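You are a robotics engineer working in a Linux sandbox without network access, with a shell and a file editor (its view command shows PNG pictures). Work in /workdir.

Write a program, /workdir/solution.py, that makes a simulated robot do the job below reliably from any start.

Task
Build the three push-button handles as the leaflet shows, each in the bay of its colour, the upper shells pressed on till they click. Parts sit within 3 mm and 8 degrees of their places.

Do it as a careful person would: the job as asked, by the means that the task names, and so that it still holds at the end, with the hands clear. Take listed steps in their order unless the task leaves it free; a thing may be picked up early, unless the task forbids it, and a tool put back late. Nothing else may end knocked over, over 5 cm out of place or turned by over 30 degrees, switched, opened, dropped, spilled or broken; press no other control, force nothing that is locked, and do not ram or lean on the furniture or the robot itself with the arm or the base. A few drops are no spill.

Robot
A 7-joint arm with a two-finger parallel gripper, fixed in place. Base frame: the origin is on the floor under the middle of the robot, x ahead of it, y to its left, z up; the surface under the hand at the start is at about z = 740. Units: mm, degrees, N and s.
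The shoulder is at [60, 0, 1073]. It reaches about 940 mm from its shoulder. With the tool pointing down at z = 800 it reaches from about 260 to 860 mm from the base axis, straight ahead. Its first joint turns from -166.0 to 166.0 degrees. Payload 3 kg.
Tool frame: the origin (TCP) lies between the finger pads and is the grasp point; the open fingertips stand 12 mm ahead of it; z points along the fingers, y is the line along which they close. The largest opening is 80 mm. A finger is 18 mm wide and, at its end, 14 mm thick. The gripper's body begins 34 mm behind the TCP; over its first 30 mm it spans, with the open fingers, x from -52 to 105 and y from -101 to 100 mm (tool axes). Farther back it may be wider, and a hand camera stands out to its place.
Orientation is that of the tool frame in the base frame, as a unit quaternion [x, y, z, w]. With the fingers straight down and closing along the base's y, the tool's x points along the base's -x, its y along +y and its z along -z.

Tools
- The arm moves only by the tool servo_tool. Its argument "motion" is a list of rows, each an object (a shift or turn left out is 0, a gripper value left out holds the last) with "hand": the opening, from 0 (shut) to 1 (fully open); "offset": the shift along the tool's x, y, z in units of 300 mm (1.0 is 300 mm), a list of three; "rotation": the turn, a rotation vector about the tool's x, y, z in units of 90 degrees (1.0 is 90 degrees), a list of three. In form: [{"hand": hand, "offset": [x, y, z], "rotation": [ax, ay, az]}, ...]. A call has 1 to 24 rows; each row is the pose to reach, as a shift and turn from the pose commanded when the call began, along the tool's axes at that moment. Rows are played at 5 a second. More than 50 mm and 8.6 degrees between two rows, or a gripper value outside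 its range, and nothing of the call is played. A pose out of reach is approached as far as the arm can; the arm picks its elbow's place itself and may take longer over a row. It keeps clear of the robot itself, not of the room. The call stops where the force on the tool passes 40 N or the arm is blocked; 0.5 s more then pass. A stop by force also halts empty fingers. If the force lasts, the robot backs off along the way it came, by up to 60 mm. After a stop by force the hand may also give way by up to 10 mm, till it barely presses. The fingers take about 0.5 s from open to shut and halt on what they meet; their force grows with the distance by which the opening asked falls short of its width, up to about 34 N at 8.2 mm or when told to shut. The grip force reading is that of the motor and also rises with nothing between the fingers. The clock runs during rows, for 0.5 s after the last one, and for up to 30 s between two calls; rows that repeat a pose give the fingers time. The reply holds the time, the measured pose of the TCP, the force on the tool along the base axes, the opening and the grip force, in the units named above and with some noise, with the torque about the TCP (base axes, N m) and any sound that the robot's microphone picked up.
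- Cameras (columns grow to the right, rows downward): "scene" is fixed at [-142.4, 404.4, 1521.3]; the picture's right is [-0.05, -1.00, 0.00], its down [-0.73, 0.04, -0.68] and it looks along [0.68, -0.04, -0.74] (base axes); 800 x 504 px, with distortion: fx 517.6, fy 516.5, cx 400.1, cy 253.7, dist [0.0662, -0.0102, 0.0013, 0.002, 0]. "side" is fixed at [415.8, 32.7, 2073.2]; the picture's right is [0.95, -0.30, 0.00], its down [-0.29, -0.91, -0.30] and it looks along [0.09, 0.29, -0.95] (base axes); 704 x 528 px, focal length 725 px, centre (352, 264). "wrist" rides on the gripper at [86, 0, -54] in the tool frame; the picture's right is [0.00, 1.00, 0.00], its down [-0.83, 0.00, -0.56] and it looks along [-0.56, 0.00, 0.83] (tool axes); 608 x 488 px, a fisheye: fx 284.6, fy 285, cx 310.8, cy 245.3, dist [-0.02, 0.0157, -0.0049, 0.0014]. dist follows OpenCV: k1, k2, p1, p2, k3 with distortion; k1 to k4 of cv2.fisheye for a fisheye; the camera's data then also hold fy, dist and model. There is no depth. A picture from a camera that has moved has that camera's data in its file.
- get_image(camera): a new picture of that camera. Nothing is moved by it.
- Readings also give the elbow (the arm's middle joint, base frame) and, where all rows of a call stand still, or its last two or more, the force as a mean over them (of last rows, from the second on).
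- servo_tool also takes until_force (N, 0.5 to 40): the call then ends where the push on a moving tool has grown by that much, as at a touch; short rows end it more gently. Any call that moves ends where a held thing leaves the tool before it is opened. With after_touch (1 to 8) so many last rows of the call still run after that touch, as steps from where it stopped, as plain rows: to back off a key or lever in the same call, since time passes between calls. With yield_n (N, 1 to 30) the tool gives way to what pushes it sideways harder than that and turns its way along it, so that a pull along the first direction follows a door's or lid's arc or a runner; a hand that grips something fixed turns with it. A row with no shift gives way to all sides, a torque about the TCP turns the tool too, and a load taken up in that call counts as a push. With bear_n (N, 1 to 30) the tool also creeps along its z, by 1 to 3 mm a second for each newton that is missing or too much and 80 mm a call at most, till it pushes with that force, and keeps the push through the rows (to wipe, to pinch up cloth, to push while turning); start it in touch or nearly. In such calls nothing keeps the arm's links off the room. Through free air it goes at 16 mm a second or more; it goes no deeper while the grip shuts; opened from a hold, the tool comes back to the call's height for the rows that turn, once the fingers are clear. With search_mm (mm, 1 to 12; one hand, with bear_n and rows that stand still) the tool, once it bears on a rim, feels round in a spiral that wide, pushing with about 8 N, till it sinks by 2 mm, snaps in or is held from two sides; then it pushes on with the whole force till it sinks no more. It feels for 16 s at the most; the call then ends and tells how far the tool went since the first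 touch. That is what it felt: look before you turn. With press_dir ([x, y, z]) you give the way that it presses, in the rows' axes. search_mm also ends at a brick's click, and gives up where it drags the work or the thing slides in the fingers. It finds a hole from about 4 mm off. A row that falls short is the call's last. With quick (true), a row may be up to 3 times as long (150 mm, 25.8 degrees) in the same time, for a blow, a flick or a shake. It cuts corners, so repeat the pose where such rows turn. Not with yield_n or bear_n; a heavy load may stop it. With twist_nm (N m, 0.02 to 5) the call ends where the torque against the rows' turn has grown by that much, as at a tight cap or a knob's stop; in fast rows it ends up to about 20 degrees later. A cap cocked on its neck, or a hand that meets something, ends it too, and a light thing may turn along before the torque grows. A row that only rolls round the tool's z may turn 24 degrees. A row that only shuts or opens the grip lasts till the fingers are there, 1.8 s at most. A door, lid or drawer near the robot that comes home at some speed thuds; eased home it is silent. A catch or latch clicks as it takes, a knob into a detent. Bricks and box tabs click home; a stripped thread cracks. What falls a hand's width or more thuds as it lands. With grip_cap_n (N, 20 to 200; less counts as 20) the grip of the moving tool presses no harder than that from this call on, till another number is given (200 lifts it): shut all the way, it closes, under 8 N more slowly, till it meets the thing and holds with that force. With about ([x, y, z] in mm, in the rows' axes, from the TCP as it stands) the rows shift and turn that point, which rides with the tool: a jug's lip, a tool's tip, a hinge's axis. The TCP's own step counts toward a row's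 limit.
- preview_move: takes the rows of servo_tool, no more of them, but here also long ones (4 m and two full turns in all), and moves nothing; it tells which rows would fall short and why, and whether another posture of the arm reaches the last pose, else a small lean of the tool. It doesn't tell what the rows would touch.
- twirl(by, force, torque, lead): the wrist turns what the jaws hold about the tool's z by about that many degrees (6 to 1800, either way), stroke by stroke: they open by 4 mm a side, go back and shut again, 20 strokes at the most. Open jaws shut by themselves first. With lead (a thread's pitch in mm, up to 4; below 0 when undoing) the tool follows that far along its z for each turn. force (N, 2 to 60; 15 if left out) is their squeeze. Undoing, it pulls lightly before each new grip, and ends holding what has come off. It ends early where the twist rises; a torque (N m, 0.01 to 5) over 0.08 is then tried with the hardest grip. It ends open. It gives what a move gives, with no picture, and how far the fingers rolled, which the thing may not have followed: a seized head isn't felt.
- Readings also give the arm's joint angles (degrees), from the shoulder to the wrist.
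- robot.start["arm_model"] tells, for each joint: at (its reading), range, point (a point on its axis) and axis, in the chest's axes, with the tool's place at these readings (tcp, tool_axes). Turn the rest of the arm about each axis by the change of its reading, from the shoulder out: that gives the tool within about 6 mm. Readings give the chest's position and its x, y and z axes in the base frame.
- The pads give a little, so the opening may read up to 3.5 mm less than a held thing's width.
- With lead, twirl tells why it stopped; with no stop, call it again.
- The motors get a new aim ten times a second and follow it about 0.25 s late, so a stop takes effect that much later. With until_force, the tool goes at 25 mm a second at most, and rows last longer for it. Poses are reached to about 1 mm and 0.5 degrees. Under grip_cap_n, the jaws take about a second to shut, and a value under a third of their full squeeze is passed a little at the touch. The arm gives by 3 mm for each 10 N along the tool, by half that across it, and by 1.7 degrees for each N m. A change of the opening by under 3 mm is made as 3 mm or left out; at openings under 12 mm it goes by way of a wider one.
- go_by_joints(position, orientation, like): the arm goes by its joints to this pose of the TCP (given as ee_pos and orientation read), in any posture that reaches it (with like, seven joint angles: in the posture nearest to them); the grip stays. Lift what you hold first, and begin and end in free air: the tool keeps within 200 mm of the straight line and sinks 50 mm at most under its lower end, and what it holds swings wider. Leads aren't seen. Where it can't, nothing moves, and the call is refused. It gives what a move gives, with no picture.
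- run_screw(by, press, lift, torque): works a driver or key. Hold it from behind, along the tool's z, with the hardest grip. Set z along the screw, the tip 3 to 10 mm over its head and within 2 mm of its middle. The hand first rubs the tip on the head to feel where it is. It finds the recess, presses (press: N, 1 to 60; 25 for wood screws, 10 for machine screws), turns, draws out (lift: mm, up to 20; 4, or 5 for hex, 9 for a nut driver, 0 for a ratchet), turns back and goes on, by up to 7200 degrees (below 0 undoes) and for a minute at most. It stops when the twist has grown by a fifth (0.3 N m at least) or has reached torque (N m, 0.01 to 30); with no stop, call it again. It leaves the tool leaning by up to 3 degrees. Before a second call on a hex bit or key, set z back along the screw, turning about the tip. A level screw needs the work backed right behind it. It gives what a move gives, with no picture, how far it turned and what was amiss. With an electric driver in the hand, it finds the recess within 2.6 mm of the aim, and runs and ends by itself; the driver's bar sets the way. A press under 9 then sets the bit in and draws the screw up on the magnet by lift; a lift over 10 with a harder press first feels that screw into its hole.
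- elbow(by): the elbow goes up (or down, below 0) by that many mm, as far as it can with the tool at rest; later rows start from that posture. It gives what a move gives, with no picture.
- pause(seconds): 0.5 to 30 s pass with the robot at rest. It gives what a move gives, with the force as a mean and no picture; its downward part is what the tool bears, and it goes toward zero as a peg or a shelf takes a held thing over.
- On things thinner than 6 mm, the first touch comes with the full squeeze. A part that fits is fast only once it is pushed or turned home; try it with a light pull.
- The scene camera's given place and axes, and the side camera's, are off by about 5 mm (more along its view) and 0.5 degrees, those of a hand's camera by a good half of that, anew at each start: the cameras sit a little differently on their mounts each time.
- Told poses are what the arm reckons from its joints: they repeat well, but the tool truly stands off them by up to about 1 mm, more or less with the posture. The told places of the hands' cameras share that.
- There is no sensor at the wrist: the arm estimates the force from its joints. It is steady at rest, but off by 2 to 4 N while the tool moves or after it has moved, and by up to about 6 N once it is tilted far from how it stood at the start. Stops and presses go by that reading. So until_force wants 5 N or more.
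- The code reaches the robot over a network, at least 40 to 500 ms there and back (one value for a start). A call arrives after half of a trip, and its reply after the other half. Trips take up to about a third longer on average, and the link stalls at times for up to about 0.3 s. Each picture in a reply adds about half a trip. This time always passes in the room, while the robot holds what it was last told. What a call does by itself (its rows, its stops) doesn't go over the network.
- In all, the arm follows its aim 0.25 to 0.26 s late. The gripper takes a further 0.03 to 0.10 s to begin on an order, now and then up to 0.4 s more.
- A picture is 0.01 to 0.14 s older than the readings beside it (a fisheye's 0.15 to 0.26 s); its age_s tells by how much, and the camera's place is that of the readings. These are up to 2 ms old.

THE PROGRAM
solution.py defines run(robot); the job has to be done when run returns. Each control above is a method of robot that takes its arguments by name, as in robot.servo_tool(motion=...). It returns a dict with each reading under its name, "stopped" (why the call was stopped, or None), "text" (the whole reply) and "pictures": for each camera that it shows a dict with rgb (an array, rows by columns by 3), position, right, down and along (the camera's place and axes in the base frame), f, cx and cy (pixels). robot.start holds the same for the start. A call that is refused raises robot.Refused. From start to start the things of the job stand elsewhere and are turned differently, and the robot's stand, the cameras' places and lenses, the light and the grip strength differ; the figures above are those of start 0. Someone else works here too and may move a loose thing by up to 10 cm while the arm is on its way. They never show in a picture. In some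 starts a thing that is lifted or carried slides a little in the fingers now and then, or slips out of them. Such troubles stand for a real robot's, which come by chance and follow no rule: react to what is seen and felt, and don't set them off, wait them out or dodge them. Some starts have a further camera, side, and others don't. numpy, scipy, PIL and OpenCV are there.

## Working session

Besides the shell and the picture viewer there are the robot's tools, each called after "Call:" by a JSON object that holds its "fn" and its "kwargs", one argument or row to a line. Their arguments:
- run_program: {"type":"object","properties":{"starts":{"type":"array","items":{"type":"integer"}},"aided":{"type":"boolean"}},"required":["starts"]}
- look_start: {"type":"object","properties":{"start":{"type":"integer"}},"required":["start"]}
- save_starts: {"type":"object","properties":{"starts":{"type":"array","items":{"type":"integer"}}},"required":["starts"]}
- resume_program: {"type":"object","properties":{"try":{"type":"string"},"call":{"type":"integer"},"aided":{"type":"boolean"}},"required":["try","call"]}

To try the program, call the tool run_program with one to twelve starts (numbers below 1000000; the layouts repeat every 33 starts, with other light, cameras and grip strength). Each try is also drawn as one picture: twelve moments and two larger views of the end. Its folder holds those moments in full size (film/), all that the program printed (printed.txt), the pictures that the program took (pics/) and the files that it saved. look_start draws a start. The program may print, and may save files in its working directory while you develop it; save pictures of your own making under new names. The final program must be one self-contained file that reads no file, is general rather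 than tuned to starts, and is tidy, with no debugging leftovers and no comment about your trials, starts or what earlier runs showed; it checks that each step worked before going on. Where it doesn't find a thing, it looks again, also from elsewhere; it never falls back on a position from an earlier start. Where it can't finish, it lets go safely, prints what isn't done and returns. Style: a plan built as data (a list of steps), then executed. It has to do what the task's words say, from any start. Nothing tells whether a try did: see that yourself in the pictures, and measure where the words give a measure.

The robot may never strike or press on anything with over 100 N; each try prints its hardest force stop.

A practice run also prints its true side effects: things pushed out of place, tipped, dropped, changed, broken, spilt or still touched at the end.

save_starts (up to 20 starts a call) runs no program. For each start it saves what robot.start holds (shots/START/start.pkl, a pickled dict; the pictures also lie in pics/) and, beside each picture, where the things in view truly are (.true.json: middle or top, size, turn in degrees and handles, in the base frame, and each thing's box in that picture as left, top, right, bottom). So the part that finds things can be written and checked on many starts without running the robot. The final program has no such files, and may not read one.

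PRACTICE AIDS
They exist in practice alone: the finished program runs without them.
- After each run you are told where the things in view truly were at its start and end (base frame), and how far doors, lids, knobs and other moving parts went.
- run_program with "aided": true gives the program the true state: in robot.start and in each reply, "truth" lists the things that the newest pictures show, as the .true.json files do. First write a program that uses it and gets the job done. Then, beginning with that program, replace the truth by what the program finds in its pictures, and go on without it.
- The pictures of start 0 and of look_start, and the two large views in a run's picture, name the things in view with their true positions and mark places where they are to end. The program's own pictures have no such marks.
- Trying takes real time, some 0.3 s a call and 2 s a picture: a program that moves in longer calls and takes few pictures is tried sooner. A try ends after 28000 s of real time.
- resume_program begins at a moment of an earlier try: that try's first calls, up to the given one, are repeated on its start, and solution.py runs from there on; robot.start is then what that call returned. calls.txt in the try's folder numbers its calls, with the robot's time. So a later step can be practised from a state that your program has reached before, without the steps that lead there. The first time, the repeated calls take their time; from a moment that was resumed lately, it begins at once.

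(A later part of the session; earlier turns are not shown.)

```bash
cd /workdir; cat src/g_kin.py src/h_bench.py src/i_arm.py src/k_grip.py
```

```text
# ---------------------------------------------------------------- the arm's joints


class Kinematics:
    """The arm's links for any joint angles, and joint angles with the elbow up for any tool pose."""

    def __init__(self, start):
        model = start["arm_model"]
        chest = pose(start["chest position"], np.array(start["chest axes"], float).T)
        self.at = np.radians(model["at"])
        self.range = np.radians(model["range"])
        self.axes = unit(np.array(model["axis"]) @ chest[:3, :3].T)
        self.points = apply(chest, model["point"])
        self.tool = tool_pose(start)
        self.cross = np.cross(np.eye(3)[None], self.axes[:, None])
        self.shoulder = self.points[0]

    def chain(self, q):
        """For postures q (n x 7, radians): the joints' points and axes, and the tool's poses."""
        angle = (q - self.at)[..., None, None]
        turns = np.eye(3) + np.sin(angle) * self.cross + (1 - np.cos(angle)) * (self.cross @ self.cross)
        R, t = np.tile(np.eye(3), (len(q), 1, 1)), np.zeros((len(q), 3))
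        points, axes = np.empty((len(q), 7, 3)), np.empty((len(q), 7, 3))
        for j in range(7):
            points[:, j], axes[:, j] = R @ self.points[j] + t, R @ self.axes[j]
            R = R @ turns[:, j]
            t = points[:, j] - R @ self.points[j]
        T = np.tile(np.eye(4), (len(q), 1, 1))
        T[:, :3, :3], T[:, :3, 3] = R @ self.tool[:3, :3], R @ self.tool[:3, 3] + t
        return points, axes, T

    def solve(self, goals):
        """Postures for tool poses, and whether each one reaches its pose."""
        goals = np.asarray(goals).reshape(-1, 4, 4)
        out = goals[:, :3, 3] - 200 * goals[:, :3, 2] - self.shoulder
        q = np.tile(np.radians([0.0, 30, 0, 100, 0, 50, 0]), (len(goals), 1))
        q[:, 0] = np.arctan2(out[:, 1], out[:, 0])
        rest = self.chain(q)[2][:, :3, :3].transpose(0, 2, 1) @ goals[:, :3, :3]
        roll = np.arctan2(rest[:, 1, 0] - rest[:, 0, 1], rest[:, 0, 0] + rest[:, 1, 1])
        middle = self.range[6].mean()
        q[:, 6] = (roll - middle + np.pi) % (2 * np.pi) - np.pi + middle
        low, high = self.range[:, 0] + 0.06, self.range[:, 1] - 0.06
        low[3] = math.radians(31)
        free = [0, 1, 3, 4, 5, 6]
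        for step in range(21):
            points, axes, T = self.chain(q)
            error = np.c_[goals[:, :3, 3] - T[:, :3, 3],
                          200 * Rotation.from_matrix(goals[:, :3, :3] @ T[:, :3, :3].transpose(0, 2, 1)).as_rotvec()]
            if step == 20 or np.abs(error).max() < 0.02:
                break
            J = np.concatenate([np.cross(axes, T[:, None, :3, 3] - points), 200 * axes], 2)[:, free]
            move = np.linalg.solve(J @ J.transpose(0, 2, 1) + 30 * np.eye(6), J @ error[..., None])[..., 0]
            q[:, free] += move / np.maximum(1, np.abs(move).max(1, keepdims=True) / 0.5)
            q = np.clip(q, low, high)
        return q, np.abs(error).max(1) < 0.5


# ---------------------------------------------------------------- the bench and the room that the hand needs
# The furniture is given in the jig's frame: the jig is screwed to the bench.

TABLE = ((-390, 195), (-412, 352))
FURNITURE = [
    box((-470, 520), (-560, -425), (-PLATE, 2000)),  # side wall
    box((430, 520), (-560, 800), (-PLATE, 2000)),  # back wall
    box((-92, 117), (355, 487), (-PLATE, 16)),  # the other kit's board
    box((-75, 105), (368, 475), (-PLATE, 65)),  # its parts
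    box((-70, 70), (515, 700), (-PLATE, 40)),  # its jig
] + [np.vstack([box((196, 400), ys, (-PLATE,)), box((350, 360), ys, (262,))])  # the leaflets
     for ys in ((-213, 213), (353, 780))]

FINGER_SKIN = np.vstack([skin(fingers(0)[:1], 4)[0], skin(fingers(0)[1:3], 8)[0]])
BODY_SKIN = np.vstack([
    skin([np.vstack([box((-20, 20), (-101, 101), (-34,)), box((-31, 31), (-101, 101), (-70, -100))])], 13)[0],
    skin([box((72, 107), (-20, 20), (-83, -49)), box((-52, -29), (-17, 17), (-83, -47)),
          box((30, 75), (-8, 8), (-100, -65))], 13)[0],
    skin([np.vstack([ring(1, z) * (48, 92, 1) for z in (-100, -160)]),
          np.vstack([ring(52, z) for z in (-160, -275)])], 30)[0]])
BALL = unit(np.array([p for p in itertools.product((-1, 0, 1), repeat=3) if any(p)]))
CAMERA = np.array([86.0, 0, -54])


def finger_points(gap):
    one = FINGER_SKIN + (0, gap / 2, 0)
    return np.vstack([one, one * (1, -1, 1)])


class Relief:
    """The height of everything on the bench, on a millimetre grid in the jig's frame."""

    ORIGIN = np.array([-470, -560])

    def __init__(self, frame, heights=None):
        self.frame, self.back = frame, inv(frame)
        self.heights = np.full((990, 1360), -PLATE, np.float32) if heights is None else heights
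        self.widened = {0: self.heights}

    def plus(self, pieces):
        """A copy with further convex pieces (base frame) standing on it."""
        heights = self.heights.copy()
        for piece in pieces:
            hull = ConvexHull(apply(self.back, piece) - np.r_[self.ORIGIN, 0])
            low = np.maximum(np.floor(hull.min_bound[:2]), 0).astype(int)
            high = np.minimum(np.ceil(hull.max_bound[:2]) + 1, heights.shape).astype(int)
            if (high <= low).any():
                continue
            x, y = np.ogrid[low[0]:high[0], low[1]:high[1]]
            top = np.full(high - low, hull.max_bound[2], np.float32)
            for a, b, c, d in hull.equations[hull.equations[:, 2] > 0.02]:
                np.minimum(top, -(a * x + b * y + d) / c, out=top)
            inside = np.zeros(top.shape, np.uint8)
            outline = cv2.convexHull(np.round(16 * (hull.points[:, :2] - low)[:, ::-1]).astype(np.int32))
            cv2.fillConvexPoly(inside, outline, 1, shift=4)
            window = heights[low[0]:high[0], low[1]:high[1]]
            np.maximum(window, top, out=window, where=inside > 0)
        return Relief(self.frame, heights)

    def above(self, points, radius=0):
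        """How high each point stands over all that is within a radius of it."""
        if radius not in self.widened:
            disc = cv2.getStructuringElement(cv2.MORPH_ELLIPSE, (2 * radius + 1,) * 2)
            self.widened[radius] = cv2.dilate(self.heights, disc)
        local = apply(self.back, points)
        cell = np.clip(local[..., :2] - self.ORIGIN + 0.5, 0, np.array(self.heights.shape) - 1).astype(int)
        return local[..., 2] - self.widened[radius][cell[..., 0], cell[..., 1]]

    def free_radius(self, spots):
        """How far it is from spots of the bare table (jig's frame) to the nearest thing."""
        distance = cv2.distanceTransform((self.heights < 0.5 - PLATE).astype(np.uint8), cv2.DIST_L2, 5)
        return distance[tuple((spots[:, :2] - self.ORIGIN).astype(int).T)]

    def clears(self, poses, points, radius, height):
        return self.above(spread(poses, points), radius).min(1) >= height

# ---------------------------------------------------------------- moving


class Stuck(Exception):
    """A step could not be done this time."""


class NoWay(Stuck):
    """The hand has no free way to a pose, and has not moved."""


class Arm:
    """Moves of the tool, all given as poses in the base frame."""

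    def __init__(self, robot):
        self.robot = robot
        self.kinematics = Kinematics(robot.start)
        self.reading, self.aim = robot.start, tool_pose(robot.start)
        self.tool_from_camera = inv(View(robot.start["pictures"]["wrist"]).told) @ self.aim
        self.mount, self.cast = None, (0, 0)

    @property
    def at(self):
        return tool_pose(self.reading)

    @property
    def gap(self):
        return min(self.reading["finger_gap"], 80.0)

    def note(self, reading, aim):
        """Take in the reply to a move toward a pose; tells whether the move ran to its end."""
        self.reading = reading
        self.aim = self.at if reading["stopped"] or apart(aim, self.at)[0] > 15 else aim
        return not reading["stopped"]

    def line(self, goal, step=30.0, gap=None, **options):
        """Go straight to a pose; tells whether the move ran to its end."""
        while True:
            change = inv(self.aim) @ goal
            offset, rotation = change[:3, 3], np.degrees(rotvec(change))
            n = max(1, math.ceil(np.linalg.norm(offset) / step), math.ceil(np.linalg.norm(rotation) / 6))
            shares = np.arange(1, min(n, 24) + 1) / n
            rows = [{"offset": (offset * k / 300).tolist(), "rotation": (rotation * k / 90).tolist()} for k in shares]
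            if gap is not None:
                rows[0]["hand"] = gap / 80
            aim = self.aim @ twist(np.r_[offset, np.radians(rotation)] * shares[-1])
            ended = self.note(self.robot.servo_tool(motion=rows, **options), aim)
            if n <= 24 or not ended or self.aim is not aim:
                return ended

    def set_gap(self, *gaps):
        """Move the fingers through these openings in turn."""
        self.note(self.robot.servo_tool(motion=[{"hand": min(1.0, gap / 80)} for gap in gaps]), self.aim)

    def rise(self, height):
        return self.line(shift(0, 0, height) @ self.aim, 12)

    def picture(self):
        self.reading = self.robot.pause(seconds=0.5)
        return View(self.robot.get_image(camera="wrist")["pictures"]["wrist"], self)

    def links_clear(self, relief, joints, margin):
        """Whether the wrist and the forearm keep off everything, for each set of joint points."""
        elbow, wrist = joints[:, 3], joints[:, 4]
        balls = [wrist[:, None] + 68 * BALL] + [(wrist + (elbow - wrist) * k)[:, None] + 60 * BALL for k in (0.25, 0.5)]
        return relief.above(np.concatenate(balls, 1), 12).min(1) >= margin

    def reaches(self, relief, tools):
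        """Which tool poses the arm can take with its links clear."""
        if not len(tools):
            return np.zeros(0, bool)
        postures, fine = self.kinematics.solve(tools)
        return fine & self.links_clear(relief, self.kinematics.chain(postures)[0], 5)

    def way_is_free(self, relief, postures, points):
        """Whether a move by the joints through these postures keeps clear, or no less so than its ends are."""
        way = np.vstack([np.linspace(a, b, 8 + int(np.abs(b - a).max() * 25)) for a, b in zip(postures, postures[1:])])
        joints, _, tools = self.kinematics.chain(way)
        moved = spread(tools, points)
        for radius, height in ((4, 4), (12, 12)):
            slack = relief.above(moved, radius).min(1)
            if slack.min() < height <= slack[[0, -1]].min():
                return False
        return relief.above(moved, 1).min() > 1 and self.links_clear(relief, joints, 0).all()

    def travel(self, relief, goal, load=None):
        """Go to a pose through free air, over everything between; load: points of what the fingers hold."""
        start = self.at
        points = np.vstack([finger_points(self.gap)[::3], BODY_SKIN] + ([] if load is None else [load]))
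        for rise, via in itertools.product((0, 25, 60, 120), (False, True)):
            up, over = shift(0, 0, rise) @ start, shift(0, 0, rise) @ goal
            stops = [over]
            if via:
                middle = apply(relief.frame, (-120, 0, 0))
                stops = [pose(np.r_[0.4 * T[:2, 3] + 0.6 * middle[:2], T[2, 3]], T[:3, :3]) for T in (up, over)] + stops
            postures, fine = self.kinematics.solve([up] + stops)
            here = np.radians(self.reading["joint angles"])
            first = here if rise == 0 or not fine[0] else postures[0]
            if fine[1:].all() and self.way_is_free(relief, np.vstack([first, postures[1:]]), points):
                break
        else:
            raise NoWay("no free way for the hand")
        if rise and not self.line(up):
            raise Stuck("the hand met something on its way up")
        for stop, posture in zip(stops, postures[1:]):
            try:
                self.note(self.robot.go_by_joints(
                    position=stop[:3, 3].tolist(), like=np.degrees(posture).tolist(),
                    orientation=Rotation.from_matrix(stop[:3, :3]).as_quat().tolist()), stop)
            except self.robot.Refused:
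                self.line(stop)
            if self.reading["stopped"]:
                raise Stuck("the hand met something on its way")
        if rise and not self.line(goal):
            raise Stuck("the hand met something on its way down")

# ---------------------------------------------------------------- ways to hold a part

FACES = {  # the closing axis, the box between two faces, and the area of them that makes a firm hold
    "lower": [(Y, box((-28, 28), (-17, 17), (7.5, 15)), 135)],
    "upper": [(Y, box((-28, 28), (-17, 17), (0, 7.5)), 125)],
    "socket": [(Y, box((-10, 18), (-6, 6), (-6, 6)), 105), (X, box((-18, 18), (-6, 6), (-6, 6)), 130)],
    "catch": [(Y, box((-8, 8), (-8, 8), (0, 19)), 105), (Z, box((-8, 8), (-8, 8), (0, 19)), 105),
              (X, box((-8, 8), (-8, 8), (12, 19)), 125), (X, box((-13.4, 8), (-2.8, 2.8), (0, 11.7)), 80)],
    "button": [(Y, box((-2, 2), (-7, 7), (10.5, 18.5)), 28), (Y, box((-2, 2), (-9.5, 9.5), (8, 10.5)), 28)]}
SLANTS = [turn(X, a) @ turn(Z, b) for a in (0, -12, 12, -24, 24) for b in (0, -15, 15, -30, 30)][1:]
FINGER_TIP = box((-9, 9), (0, 14), (TIP,))


class Pinches:
    """The tool poses, in a part's frame, at which the pads hold it; with the width held and each one's worth."""

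    def __init__(self, kind):
        found = []
        for axis, slab, enough in FACES[kind.name]:
            low, high = slab.min(0), slab.max(0)
            middle, width = (low + high) / 2, (high - low) @ axis
            patch = box(*[[m] if k else np.arange(a + 0.25, b, 0.5) for a, b, m, k in zip(low, high, middle, axis)])
            wider = kind.skin[np.abs((kind.skin - middle) @ axis) > width / 2 + 0.6] if not kind.is_shell else patch[:0]
            for sign, pitch in itertools.product((1,) if kind.is_round else (1, -1), range(0, 360, 10)):
                T = pose(middle) @ align(Y, axis) @ turn(Z, 90 - 90 * sign) @ turn(Y, pitch)
                face, ledge, body = (apply(inv(T), p) for p in (patch, wider, kind.shape.corners))
                xs = np.arange(-24, 25, 6) if kind.is_shell else np.arange(-12, 13, 3)
                zs = np.arange(math.floor(face[:, 2].min()) - TIP + 3, face[:, 2].max() - TIP + 8)
                across, along = self.under(face, xs, zs, 0)
                area = across @ along.T / 4
                x, z = ((across * face[:, k]) @ along.T / (4 * area + 1e-9) for k in (0, 2))
                off = np.abs(x - apply(inv(T), kind.shape.middle)[0]) + np.abs(x - xs[:, None]) + np.abs(z - zs - 5) / 2
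                worth = np.minimum(area / enough, 1) - 0.008 * off
                across, along = self.under(ledge, xs, zs, 1.0)
                fine = (worth > 0.2) & (across @ along.T == 0) & (body[:, 2].min() - zs > -30)
                found += [(T @ shift(xs[i], 0, zs[j]), width, worth[i, j]) for i, j in np.argwhere(fine)]
        self.poses, self.widths, self.worth = map(np.array, zip(*found))

    @staticmethod
    def under(points, xs, zs, margin):
        """Which points lie within the pad's width and within its length, for each shift of the tool."""
        x, z = points[:, 0] - xs[:, None], points[:, 2] - zs[:, None]
        return 1.0 * (np.abs(x) < 9 + margin), 1.0 * ((z < TIP + margin) & (z > -6.5 - margin))


PINCHES = {name: Pinches(kind) for name, kind in KINDS.items()}


def alike(kind, T):
    """All the poses in which a part looks as it does at T."""
    if kind.is_round:
        T = T @ turn(Z, heading(T[2, :3]) if abs(T[2, 2]) < 0.999 else 0)
        return np.array([T @ turn(Z, spin) for spin in range(0, 360, 15)])
    return np.array([T @ turn(X, roll) for roll in range(0, 360 if kind.name == "socket" else 1, 90)])


def breadth(kind, holds):
    """The opening that just lets the whole part through, for tool poses in its frame."""
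    y = kind.shape.corners @ holds[:, :3, 1].T - np.einsum("ni,ni->n", holds[:, :3, 3], holds[:, :3, 1])
    return 2 * np.abs(y).max(0)


def way_out(tools):
    """The most upward direction in which the open fingers slide off a part."""
    y = tools[..., :3, 1]
    return unit(Z - y * y[..., 2:])


def fingers_above(relief, tools, gaps, points, radius):
    """How high both fingers stand over everything, for each tool pose with its own opening."""
    out = (tools[:, :3, 1] * gaps[:, None] / 2)[:, None]
    return np.minimum(relief.above(spread(tools, points) + out, radius).min(1),
                      relief.above(spread(tools, points * (1, -1, 1)) - out, radius).min(1))


def room(arm, relief, tools, shut, opened):
    """From 0 to 1, how much room the arm and the hand have at each pose; -inf where they have none."""
    shut, opened = np.broadcast_to(shut, len(tools)), np.broadcast_to(opened, len(tools))
    live = np.flatnonzero((lean(tools) < 85) & (np.abs(tools[:, 2, 1]) < 0.65) & (opened <= 80))
    live = live[fingers_above(relief, tools[live], opened[live], FINGER_TIP, 1) > 0.6]
    keys = np.round(np.c_[tools[live, :3, 1:3].reshape(-1, 6) * 20, tools[live, :3, 3] / 25])
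    _, first, group = np.unique(keys, axis=0, return_index=True, return_inverse=True)
    live = live[arm.reaches(relief, tools[live[first]])[group.ravel()]]
    scores = np.full(len(tools), -np.inf)
    for batch in np.array_split(live, len(live) // 500 + 1):
        batch = batch[relief.clears(tools[batch], BODY_SKIN, 4, 3)]
        T, gaps = tools[batch], opened[batch]
        low = np.minimum(*(fingers_above(relief, T, g, FINGER_SKIN, 1) for g in (shut[batch], gaps)))
        higher = T.copy()
        higher[:, :3, 3] += 12 * way_out(T)
        low = np.minimum(low, fingers_above(relief, higher, gaps, FINGER_SKIN, 1))
        score = 0.3 * ramp(low, 0.6, 1.8) + 0.2 * relief.clears(T, BODY_SKIN, 12, 8)
        score += sum(0.25 * (fingers_above(relief, T, gaps, FINGER_SKIN, radius) > 0.6) for radius in (2, 4))
        scores[batch] = np.where(low > 0.6, score, -np.inf)
    return scores - 0.012 * lean(tools)


def seatings(arm, relief, kind, seat, holds, widths):
    """For each way of holding a part, the best of the like poses of its seat and how well the hand fits there."""
    seats = alike(kind, seat)[::2 if kind.is_round else 1]
    tools = (seats[:, None] @ holds).reshape(-1, 4, 4)
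    widths, opened = (np.tile(w, len(seats)) for w in (widths, breadth(kind, holds) + 4))
    scores = (room(arm, relief, tools, widths, opened) - 0.1 * np.abs(tools[:, :3, 0] @ seat[:3, 1])).reshape(len(seats), -1)
    return seats[scores.argmax(0)], scores.max(0)


def layings(kind, holds):
    """For each way of holding a part, the tool's best pose over a bare top for letting it go, and its merit.

    The more upright the part comes to lie, the better.
    """
    rests = np.concatenate([rest @ alike(kind, np.eye(4)) for rest in kind.rests])[:, 2, :3]
    overturned = np.where(kind.name == "socket", np.abs(rests[:, 0]), np.arccos(np.clip(rests[:, 2], -1, 1)) / (np.pi / 2))
    settles = {"lower": 70, "upper": 70, "socket": 45, "catch": 28, "button": 24}[kind.name]
    best, tools = np.full(len(holds), -np.inf), np.tile(np.eye(4), (len(holds), 1, 1))
    for pitch in range(-80, 81, 5):
        tool = turn(Y, pitch) @ DOWN
        ups = holds[:, :3, :3] @ tool[2, :3]
        height = np.einsum("ni,ni->n", holds[:, :3, 3], ups) - (kind.shape.corners @ ups.T).min(0)
        angles = np.degrees(np.arccos(np.clip(ups @ rests.T, -1, 1)))
        hand = min(apply(tool, FINGER_TIP)[:, 2].min() - 0.9, apply(tool, BODY_SKIN)[:, 2].min() - 4)
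        fall = np.maximum(-hand - height, 0)
        merit = (-6 * overturned - angles / 20 - 8 * (angles > settles)).max(1) - 0.01 * abs(pitch) - 0.6 * fall
        better = merit > best
        best[better], tools[better] = merit[better], tool
        tools[better, 2, 3] = (height + fall)[better]
    return tools, best


class Grasp:
    """A tool pose for taking a part, with the opening before and the width after; direct: it can go to its seat so."""

    def __init__(self, tool, hold, opening, width, direct, firm):
        self.tool, self.hold, self.opening, self.width, self.direct, self.firm = tool, hold, opening, width, direct, firm


def choose_grasp(arm, relief, part, seat):
    """The best way to take a part for its seat or, failing that, for laying it down elsewhere; None if there is none."""
    kind, pinches = part.kind, PINCHES[part.kind.name]
    poses = alike(kind, part.pose)
    for firm in (True, False):
        holds, widths, worth = pinches.poses, pinches.widths, pinches.worth
        if not firm:
            some = np.flatnonzero(worth > 0.45)[::5]
            holds = np.concatenate([holds[some] @ about((0, 0, 7), slant) for slant in SLANTS])
            widths = np.tile(widths[some], len(SLANTS))
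            worth = np.concatenate([worth[some] - apart(slant, np.eye(4))[1] / 40 for slant in SLANTS])
        tools = (poses[:, None] @ holds).reshape(-1, 4, 4)
        which = np.tile(np.arange(len(holds)), len(poses))
        wide = breadth(kind, holds)[which]
        opening = np.maximum(wide + 4, widths[which] + 10)
        score = room(arm, relief, tools, widths[which], opening)
        if score.max() < 0.5:
            tight = room(arm, relief, tools, widths[which], wide + 4) - 0.3
            opening, score = np.where(tight > score, wide + 4, opening), np.maximum(score, tight)
        score += 3 * worth[which] + 0.15 * np.einsum("nij,ij->n", tools[:, :3, :3], arm.at[:3, :3])
        usable = np.unique(which[np.isfinite(score)])
        for direct in (True, False)[0 if firm and seat is not None else 1:] if len(usable) else ():
            after = np.full(len(holds), -np.inf)
            if direct:
                after[usable] = seatings(arm, relief, kind, seat, holds[usable], widths[usable])[1]
                after[worth < 0.42] = -np.inf
            else:
                after[usable] = layings(kind, holds[usable])[1]
            total = score + after[which]
            best = total.argmax()
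            if np.isfinite(total[best]):
                return Grasp(tools[best], holds[which[best]], opening[best], widths[which[best]], direct, firm)
    return None
```

```bash
cd /workdir; cat src/j_find.py
```

```text
# ---------------------------------------------------------------- finding the boards and the parts

LEAFLET_FACES = [np.array([(195, y, -PLATE), (352, y, 262), (420, y, -PLATE)]) for y in (-214, 214, 352)]
LEAFLET_FACES += [np.array([(195, a, -PLATE), (195, b, -PLATE), (352, b, 262), (352, a, 262)])
                  for a, b in ((-214, 214), (352, 700))]
SCREWS = [ring(5.5, 0, x, 10) + (0, y, 0) for x in (-54, 54) for y in (-92, 92)]
BINS = 8


def fill(layer, view, points, value):
    pixels = np.clip(view.project(points), -2000, 2000)
    cv2.fillConvexPoly(layer, cv2.convexHull(np.round(pixels * 8).astype(np.int32)), value, shift=3)


def traced(view, T, sides):
    """The outline of a flat face in the picture, whose sides the lens bends (in eighths of a pixel)."""
    outline = np.vstack([np.linspace(a, b, 40) for a, b in sides])
    return [np.round(8 * np.clip(view.project(apply(T, outline)), -2000, 2000)).astype(np.int32)]


def surroundings(layer, where):
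    """At each pixel, the usual value of a layer on the marked pixels round about."""
    size = layer.shape[::-1]
    overall = np.median(layer[where > 0]) if where.any() else layer.mean()

    def smooth(values):
        small = cv2.resize(values.astype(np.float32), None, fx=1 / 8, fy=1 / 8, interpolation=cv2.INTER_AREA)
        return cv2.resize(cv2.GaussianBlur(small, (0, 0), 3), size)

    return ((smooth(layer * where) + 0.01 * overall) / (smooth(where) + 0.01)).astype(np.float32)


class Evidence:
    """What a picture shows beyond the bench, the jig and the things that are known already."""

    def __init__(self, view, jig, boards, parts):
        self.view = view
        self.open, self.plate, self.lines, self.labels = np.zeros((4,) + view.usable.shape, np.uint8)
        self.mark_furniture(jig, boards)
        for part in parts:
            self.explain(part)
        tint = view.tint(np.stack(np.indices(view.usable.shape)[::-1], -1))
        light, warmth = view.image.mean(2), tint @ WARM
        shares = colour_shares(tint)
        coloured = np.maximum.reduce([shares[c] for c in COLOURS])
        bare_wood = self.open * (1 - self.plate) * (shares["wood"] > 0.8)
        plain = ramp(surroundings(warmth, bare_wood) - warmth, 0.07, 0.18) * (1 - coloured)
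        shade = light / surroundings(light, bare_wood)
        plate_shade = light / surroundings(light, self.open * self.plate * (1 - self.lines))
        dark = np.where(self.plate, ramp(plate_shade, 0.5, 0.35), ramp(shade, 0.9, 0.65) * (0.3 + 0.7 * plain))
        dark = dark * (1 - coloured)
        dull = (1 - self.lines) * (ramp(plate_shade, 0.95, 0.8) - 0.5)
        hole = ramp(shade, 0.7, 0.4)
        likings = {c: 2 * shares[c] - 1 for c in COLOURS}
        likings.update(dark=2 * dark - 1, hole=4 * hole - 1.5, brass=4 * shares["yellow"] - 1.5,
                       white=np.where(self.plate, -dark - coloured, 1.8 * plain - 0.8 - 1.5 * dark),
                       metal=np.where(self.plate, dull, 1.3 * plain - 0.3) - dark - coloured)
        self.likings = {name: (layer * (1 - self.labels)).astype(np.float16) for name, layer in likings.items()}
        strength = view.tensor[..., 0] + view.tensor[..., 2]
        self.busy = strength / (strength + 0.03 ** 2)

    def mark_furniture(self, jig, boards):
        """Mark where parts can show, where the jig's plate is, and the edges that the furniture makes."""
        view = self.view
        cv2.fillPoly(self.open, traced(view, jig, rectangle((-384, 330), (-407, 353), -PLATE)), 1, shift=3)
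        for face in LEAFLET_FACES:
            cv2.fillPoly(self.open, traced(view, jig, loop(face)), 0, shift=3)
        self.open &= view.usable
        for z in (0, -PLATE):
            cv2.fillPoly(self.plate, traced(view, jig, rectangle((-62, 62), (-100, 100), z)), 1, shift=3)
        for shape, T in [(JIG, jig)] + boards:
            slab, *fittings = shape.pieces
            for z in (slab[:, 2].min(), slab[:, 2].max()):
                rim = rectangle(*np.c_[shape.low, shape.high][:2], z)
                cv2.polylines(self.lines, traced(view, T, rim), True, 1, 2, shift=3)
            for piece in fittings + (SCREWS if shape is JIG else []):
                fill(self.lines, view, apply(T, piece), 1)
        for y in BAY_Y.values():
            cv2.fillPoly(self.labels, traced(view, jig, rectangle((-59.5, -45.5), (y - 17, y + 17), 0)), 1, shift=3)
        self.lines = cv2.dilate(self.lines | self.labels, np.ones((3, 3), np.uint8))

    def explain(self, part):
        taken = np.zeros_like(self.open)
        for piece in part.pieces:
            fill(taken, self.view, piece, 1)
        self.open &= 1 - cv2.dilate(taken, np.ones((5, 5), np.uint8))

    def liking(self, colour, window=np.s_[:, :]):
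        """From -1 to 1, how much more each pixel looks like this colour than like the ground that is there."""
        return self.likings[colour][window].astype(np.float32) * self.open[window]

    def window(self, pixels, margin):
        """The corner and the slices of the part of the picture round some pixels."""
        size, pixels = np.array(self.open.shape[::-1]), pixels.reshape(-1, 2)
        low = np.clip(pixels.min(0) - margin, 0, size - 2).astype(int)
        high = np.clip(pixels.max(0) + margin, low + 2, size).astype(int)
        return low, np.s_[low[1]:high[1], low[0]:high[0]]

    def edges(self, window):
        """For each direction, how near a new edge that runs across it is."""
        tensor = self.view.tensor[window]
        angle = np.arange(BINS) * np.pi / BINS
        across = tensor @ np.array([np.cos(angle) ** 2, np.sin(2 * angle), np.sin(angle) ** 2], np.float32)
        total = tensor[..., :1] + tensor[..., 2:]
        layers = (across / (total + 1e-7)) ** 3 * across / (across + 0.03 ** 2)
        fresh = (self.open[window] & (1 - self.lines[window]))[..., None]
        return cv2.GaussianBlur(np.where(fresh, layers - 0.15, 0).astype(np.float32), (0, 0), 1.3)

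    def merit(self, point):
        """How well the picture shows the surroundings of a point."""
        view = self.view
        around = point + 14 * np.vstack([np.eye(3), -np.eye(3)[:2]])
        sight = view.eye - point
        distance = np.linalg.norm(sight)
        return view.shows(view.project(around)).mean() ** 4 * ramp(sight[2] / distance, 0.25, 0.6) * 150 / distance


def best_views(evidence, point, count=3):
    """The few pictures that show a point best, from directions that differ."""
    merit = np.array([e.merit(point) for e in evidence])
    sights = unit([e.view.eye - point for e in evidence])
    chosen = []
    while len(chosen) < count and merit.max() > 0.12:
        chosen.append(evidence[merit.argmax()])
        merit = merit * ramp(np.linalg.norm(sights - sights[merit.argmax()], axis=1), 0.05, 0.5)
    return chosen


def fused(evidence, layers, places):
    """A map over places, averaged from the pictures that show each one from near by."""
    total = weights = 0
    for e, layer in zip(evidence, layers):
        pixels = e.view.project(places)
        weight = e.view.shows(pixels) * (170 / np.linalg.norm(places - e.view.eye, axis=-1)) ** 4
        total, weights = total + weight * e.view.sample(pixels, layer), weights + weight
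    return (total / (weights + 0.03)).astype(np.float32)


def find_boards(views, jig):
    """The two light boards, by the step in brightness round their rims."""
    cell = 3.0
    places = apply(jig, grid(np.arange(-400, 330, cell), np.arange(-430, 370, cell), 1))
    slopes = weights = 0
    for view in views:
        pixels = view.project(places)
        light = cv2.GaussianBlur(np.log(view.sample(pixels).mean(-1) + 20), (0, 0), 1)
        shown = cv2.erode(view.shows(pixels).astype(np.uint8), np.ones((7, 7), np.uint8))
        weight = (shown * (170 / np.linalg.norm(places - view.eye, axis=-1)) ** 4)[..., None]
        slopes, weights = slopes + weight * np.tanh(np.stack(np.gradient(light), -1) / 0.06), weights + weight
    slopes = (slopes / (weights + 0.03)).astype(np.float32)
    scores = []
    for yaw in range(0, 180, 3):
        rim = np.zeros((101, 101, 2), np.float32)
        for a, b in rectangle((-110, 110), (-82.5, 82.5), 0):
            i, j, _ = np.round(apply(turn(Z, yaw), np.linspace(a, b, 40)) / cell + 50).astype(int).T
            rim[i, j] = apply(turn(Z, yaw + 90), unit(b - a))[:2] / 160
        scores.append(sum(cv2.filter2D(slopes[..., k], -1, rim[..., k], borderType=cv2.BORDER_CONSTANT) for k in (0, 1)))
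    scores, boards = np.array(scores), []
    scores[:, np.linalg.norm(places - jig[:3, 3], axis=-1) < 120] = 0
    for _ in BOARDS:
        k, i, j = np.unravel_index(scores.argmax(), scores.shape)
        scores[:, np.linalg.norm(places - places[i, j], axis=-1) < 150] = 0
        near = sorted(views, key=lambda v: np.linalg.norm(v.eye - places[i, j]))[:6]
        near = [v for v in views if np.linalg.norm(v.eye - places[i, j]) < 330] or near
        T = pose(places[i, j], jig[:3, :3]) @ shift(0, 0, -9) @ turn(Z, 3 * k)
        T = adjust(near, BOARDS[0], T, (10, 8, 6), (10, 10, 0.02), (0.002, 0.002, 5))[0]
        tries = [(shape, adjust(near, shape, T @ turn(Z, flip), (6, 4, 2), (10, 10, 0.02), (0.002, 0.002, 5))[0])
                 for shape, flip in ((BOARDS[0], 0), (BOARDS[1], 0), (BOARDS[1], 180))]
        boards.append(max(tries, key=lambda t: agreement(near, *t) + 0.15 * (t[0] is BOARDS[1])))
    return boards


def attitudes(kind):
    """The ways a part may lie, turned about the vertical or propped up by an edge, with its lowest point at 0."""
    props = [turn(Y, a) for a in (-32, -16, 16, 32) + ((-48, 44) if kind.name == "socket" else ())]
    props += [turn(X, a) for a in (-20, 20)]
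    props = props if kind.name != "catch" else [turn(axis, a) for axis in (X, Y) for a in (-28, 28)]
    ways = kind.rests + [prop @ kind.rests[0] for prop in props if not kind.is_round]
    ways += [turn(Y, a) for a in (20, 75, 135) if kind.is_round]
    poses = []
    for way in ways:
        middle = apply(way, kind.shape.middle)
        way = shift(-middle[0], -middle[1], -apply(way, kind.shape.corners)[:, 2].min()) @ way
        spun = kind.is_round and abs(way[2, 2]) > 0.99
        poses += [turn(Z, yaw) @ way for yaw in range(0, 1 if spun else 360, 10 if kind.is_shell else 15)]
    return np.array(poses)


ATTITUDES = {name: attitudes(kind) for name, kind in KINDS.items()}


def guesses(kind, colour, evidence, point, levels, radius, count):
    """The likeliest rough poses of a part near a point, tried in every attitude and on each level."""
    shape = kind.shape
    poses = np.concatenate([shift(point[0], point[1], z) @ ATTITUDES[kind.name] for z in levels])
    moves = grid(*[np.linspace(-radius, radius, 2 * math.ceil(radius / 2.2) + 1)] * 2).reshape(-1, 3)
    moves = moves[np.linalg.norm(moves, axis=1) < 1.1 * radius]
    pick = np.random.default_rng(0)
    edge = pick.permutation(len(shape.points))[:170 if not kind.is_round else 300]
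    spot = pick.permutation(len(kind.skin))[:170]
    paints, paint = np.unique(kind.paint[spot], return_inverse=True)
    score = np.zeros((len(poses), len(moves)), np.float32)
    for e in evidence:
        view = e.view
        steps = np.round(view.project(point + moves) - view.project(point)).astype(int)
        points, spots = spread(poses, shape.points[edge]), spread(poses, kind.skin[spot])
        pixels, spot_pixels = view.project(points), view.project(spots)
        along = view.project(spread(poses, shape.points[edge] + shape.along[edge])) - pixels
        low, window = e.window(pixels, np.abs(steps).max() + 8)
        layers = [e.liking(colour if p == "own" else p, window) for p in paints]
        pad = np.abs(steps).max() + 1
        table = np.pad(np.dstack([e.edges(window)] + layers), ((pad, pad), (pad, pad), (0, 0)))
        sight = np.einsum("hi,hij->hj", unit(view.eye - point)[None], poses[:, :3, :3])
        a, b = sight @ shape.left[edge].T, sight @ shape.right[edge].T
        shown = (a * b < 0) | (shape.sharp[edge] & (np.minimum(a, b) > 0.15))
        scale = view.focal[0] / np.linalg.norm(view.eye - point)
        weight = np.c_[shown * np.linalg.norm(along, axis=-1) * shape.length[edge] * len(shape.points) / len(edge),
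                       np.maximum(sight @ kind.normals[spot].T, 0) * kind.patch * scale / 5 * len(kind.skin) / len(spot)]
        layer = np.c_[np.round(np.arctan2(along[..., 0], -along[..., 1]) * BINS / np.pi).astype(int) % BINS,
                      np.tile(BINS + paint, (len(poses), 1))]
        cells = np.clip(np.round(np.concatenate([pixels, spot_pixels], 1)) - low, 0, np.array(layers[0].shape[::-1]) - 1)
        cells = cells.astype(int) + pad
        strides = np.array([table.shape[2], table.shape[2] * table.shape[1]])
        index, offsets, table = cells @ strides + layer, steps @ strides, table.ravel()
        for h, used in enumerate(weight > 0):
            score[h] += weight[h, used].astype(np.float32) @ table[index[h, used, None] + offsets]
    found = []
    score = score - np.abs(score) * 0.1 * (poses[:, 2, 2:3] < 0.5) * kind.is_shell
    for h in np.argsort(-score.max(1)):
        T = pose(moves[score[h].argmax()]) @ poses[h]
        if all(differs(kind, T, other, 5, 25) for other in found):
            found.append(T)
            if len(found) == count:
                break
    return found


def mismatch(kind, A, B):
    """Distance and angle between two poses of a part, leaving out turns that change nothing."""
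    distance = np.linalg.norm(apply(A, kind.shape.middle) - apply(B, kind.shape.middle))
    if kind.is_round:
        return distance, math.degrees(math.acos(np.clip(A[:3, 2] @ B[:3, 2], -1, 1)))
    return distance, min(apart(A @ turn(X, roll), B)[1] for roll in range(0, 360 if kind.name == "socket" else 1, 90))


def differs(kind, A, B, mm, degrees):
    distance, angle = mismatch(kind, A, B)
    return distance > mm or angle > degrees


class Sighting:
    """A part's pose fitted to some pictures, with how well it accounts for them.

    level: keep the part's tilt as it is given.
    """

    def __init__(self, kind, colour, T, evidence, level=False, reaches=(6, 4, 3, 2, 2)):
        self.kind, self.colour, self.level = kind, colour, level
        degrees = (0.01, 0.01, 10) if level else 10
        self.pose, seen = adjust([e.view for e in evidence], kind.shape, T, reaches, 3, degrees)
        each = np.array([self.weigh(e, T) for e, T in zip(evidence, seen)])
        hits, length, paint, area, stray, self.brass = each.sum(0)
        self.latest = each[-1, 0] / (each[-1, 1] + 20)
        self.edges, self.paint = hits / (length + 20), paint / (area + 1)
        self.rating = hits - 0.3 * length + paint - stray
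        self.rating += abs(self.rating) * (0.08 * level - 0.1 * (kind.is_shell and self.pose[2, 2] < 0.5))

    @property
    def clear(self):
        """Good enough to go by without a closer look."""
        return self.edges > 0.48 and self.rating > 150

    @property
    def fair(self):
        """Good enough to go by after a close look."""
        return self.edges > 0.4 and self.latest > 0.3 and self.rating > 80

    def weigh(self, e, T):
        view, kind = e.view, self.kind
        m = Match(view, kind.shape, T, 2)
        pixels = view.project(m.points)
        fresh = view.sample(pixels, e.open, cv2.INTER_NEAREST) * (1 - 0.75 * view.sample(pixels, e.lines, cv2.INTER_NEAREST))
        eye = apply(inv(T), view.eye)
        scale = view.focal[0] / np.linalg.norm(eye)
        corner, window = e.window(view.project(apply(T, kind.shape.corners)), 5 * scale)
        painted = np.zeros_like(e.open)
        names = sorted({coat[0] for coat in kind.coats})
        for name, patch, facing in kind.coats:
            if facing is None or (eye - patch.mean(0)) @ facing > 0:
                fill(painted, view, apply(T, patch), names.index(name) + 1)
        paint = {name: e.liking(self.colour if name == "own" else name, window)[painted[window] == number].sum()
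                 for number, name in enumerate(names, 1)}
        inside = (painted[window] * e.open[window] > 0).astype(np.uint8)
        away = cv2.distanceTransform((painted[window] == 0).astype(np.uint8), cv2.DIST_L2, 3) / scale
        main = self.colour if kind.is_shell else kind.coats[-1 if kind.name != "catch" else 1][0]
        paint["spill"] = -1.5 * np.maximum(e.liking(main, window), 0)[(away > 2) & (away < 5)].sum()
        area = inside.sum()
        for column, row in np.round(pixels - corner).astype(int):
            cv2.circle(inside, (column, row), round(1.3 * scale + 1), 0, -1)
        stray = (e.busy[window] * inside).sum()
        return np.array([(m.hit * fresh) @ m.length, fresh @ m.length, sum(paint.values()) / (5 * scale),
                         area / (5 * scale), stray / (5 * scale), paint.get("brass", 0) / scale ** 2])


def nearest_rest(kind, T):
    """The nearest way of lying on a flat top: its number, the angle to it, and the pose so levelled."""
    up = T[2, :3]
    if kind.is_round:
        spins = [turn(Z, heading(up) - 180)]
    else:
        spins = [turn(X, roll) for roll in range(0, 360 if kind.name == "socket" else 1, 90)]
    options = [(number, apply(spin, rest[2, :3])) for number, rest in enumerate(kind.rests) for spin in spins]
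    number, resting_up = max(options, key=lambda option: option[1] @ up)
    levelled = about(apply(T, kind.shape.middle), align(T[:3, :3] @ resting_up, Z)) @ T
    return number, apart(T, levelled)[1], levelled


def identify(kinds, colour, evidence, point, levels, radius, seeds=(), count=8):
    """The sighting that best accounts for what the pictures show near a point."""
    found = []
    for kind in kinds:
        starts = guesses(kind, colour, evidence, point, levels, radius, count) + list(seeds)
        tries = sorted((Sighting(kind, colour, T, evidence) for T in starts), key=lambda s: -s.rating)
        for sighting in tries[:3]:
            found.append(Sighting(kind, colour, sighting.pose, evidence, reaches=(5, 4, 3, 2, 2)))
            _, angle, levelled = nearest_rest(kind, found[-1].pose)
            if angle < (24 if kind.is_round else 5 if kind.is_shell else 10):
                found.append(Sighting(kind, colour, levelled, evidence, True, (4, 3, 2, 2)))
    return max(found, key=lambda s: s.rating)


def levels_near(relief, point):
    """The heights of the tops that a part near a point may rest on."""
    around = point + grid(*[np.arange(-12, 13, 4)] * 2).reshape(-1, 3)
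    heights = np.sort(around[:, 2] - relief.above(around))
    levels = [heights[0]]
    for z in heights[:-3]:
        if z > levels[-1] + 5:
            levels.append(z)
    return levels[:3]


def peaks(evidence, relief, colour, tried):
    """The places where the pictures most suggest a shell of this colour, or a small part if colour is None."""
    cell = 3.0
    places = apply(relief.frame, grid(np.arange(-388, 330, cell), np.arange(-412, 353, cell)))
    places[..., 2] += np.minimum(-relief.above(places), 1) + 10
    if colour:
        layers = [np.maximum(e.liking(colour), 0) for e in evidence]
    else:
        layers = [e.busy * (1 - e.lines) * e.open + 0.5 * np.maximum(0, np.maximum(e.liking("dark"), e.liking("metal")))
                  for e in evidence]
    layers = [cv2.blur(layer, (5, 5)) for layer in layers]
    score = cv2.GaussianBlur(fused(evidence, layers, places), (0, 0), (13 if colour else 6) / cell)
    score[cv2.dilate(score, np.ones((5, 5))) > score] = 0
    for point in tried:
        score[np.linalg.norm((places - point)[..., :2], axis=-1) < 8] = 0
    order = np.argsort(-score, axis=None)[:25]
    return [(score.flat[k], places.reshape(-1, 3)[k]) for k in order if score.flat[k] > 0.04]
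```

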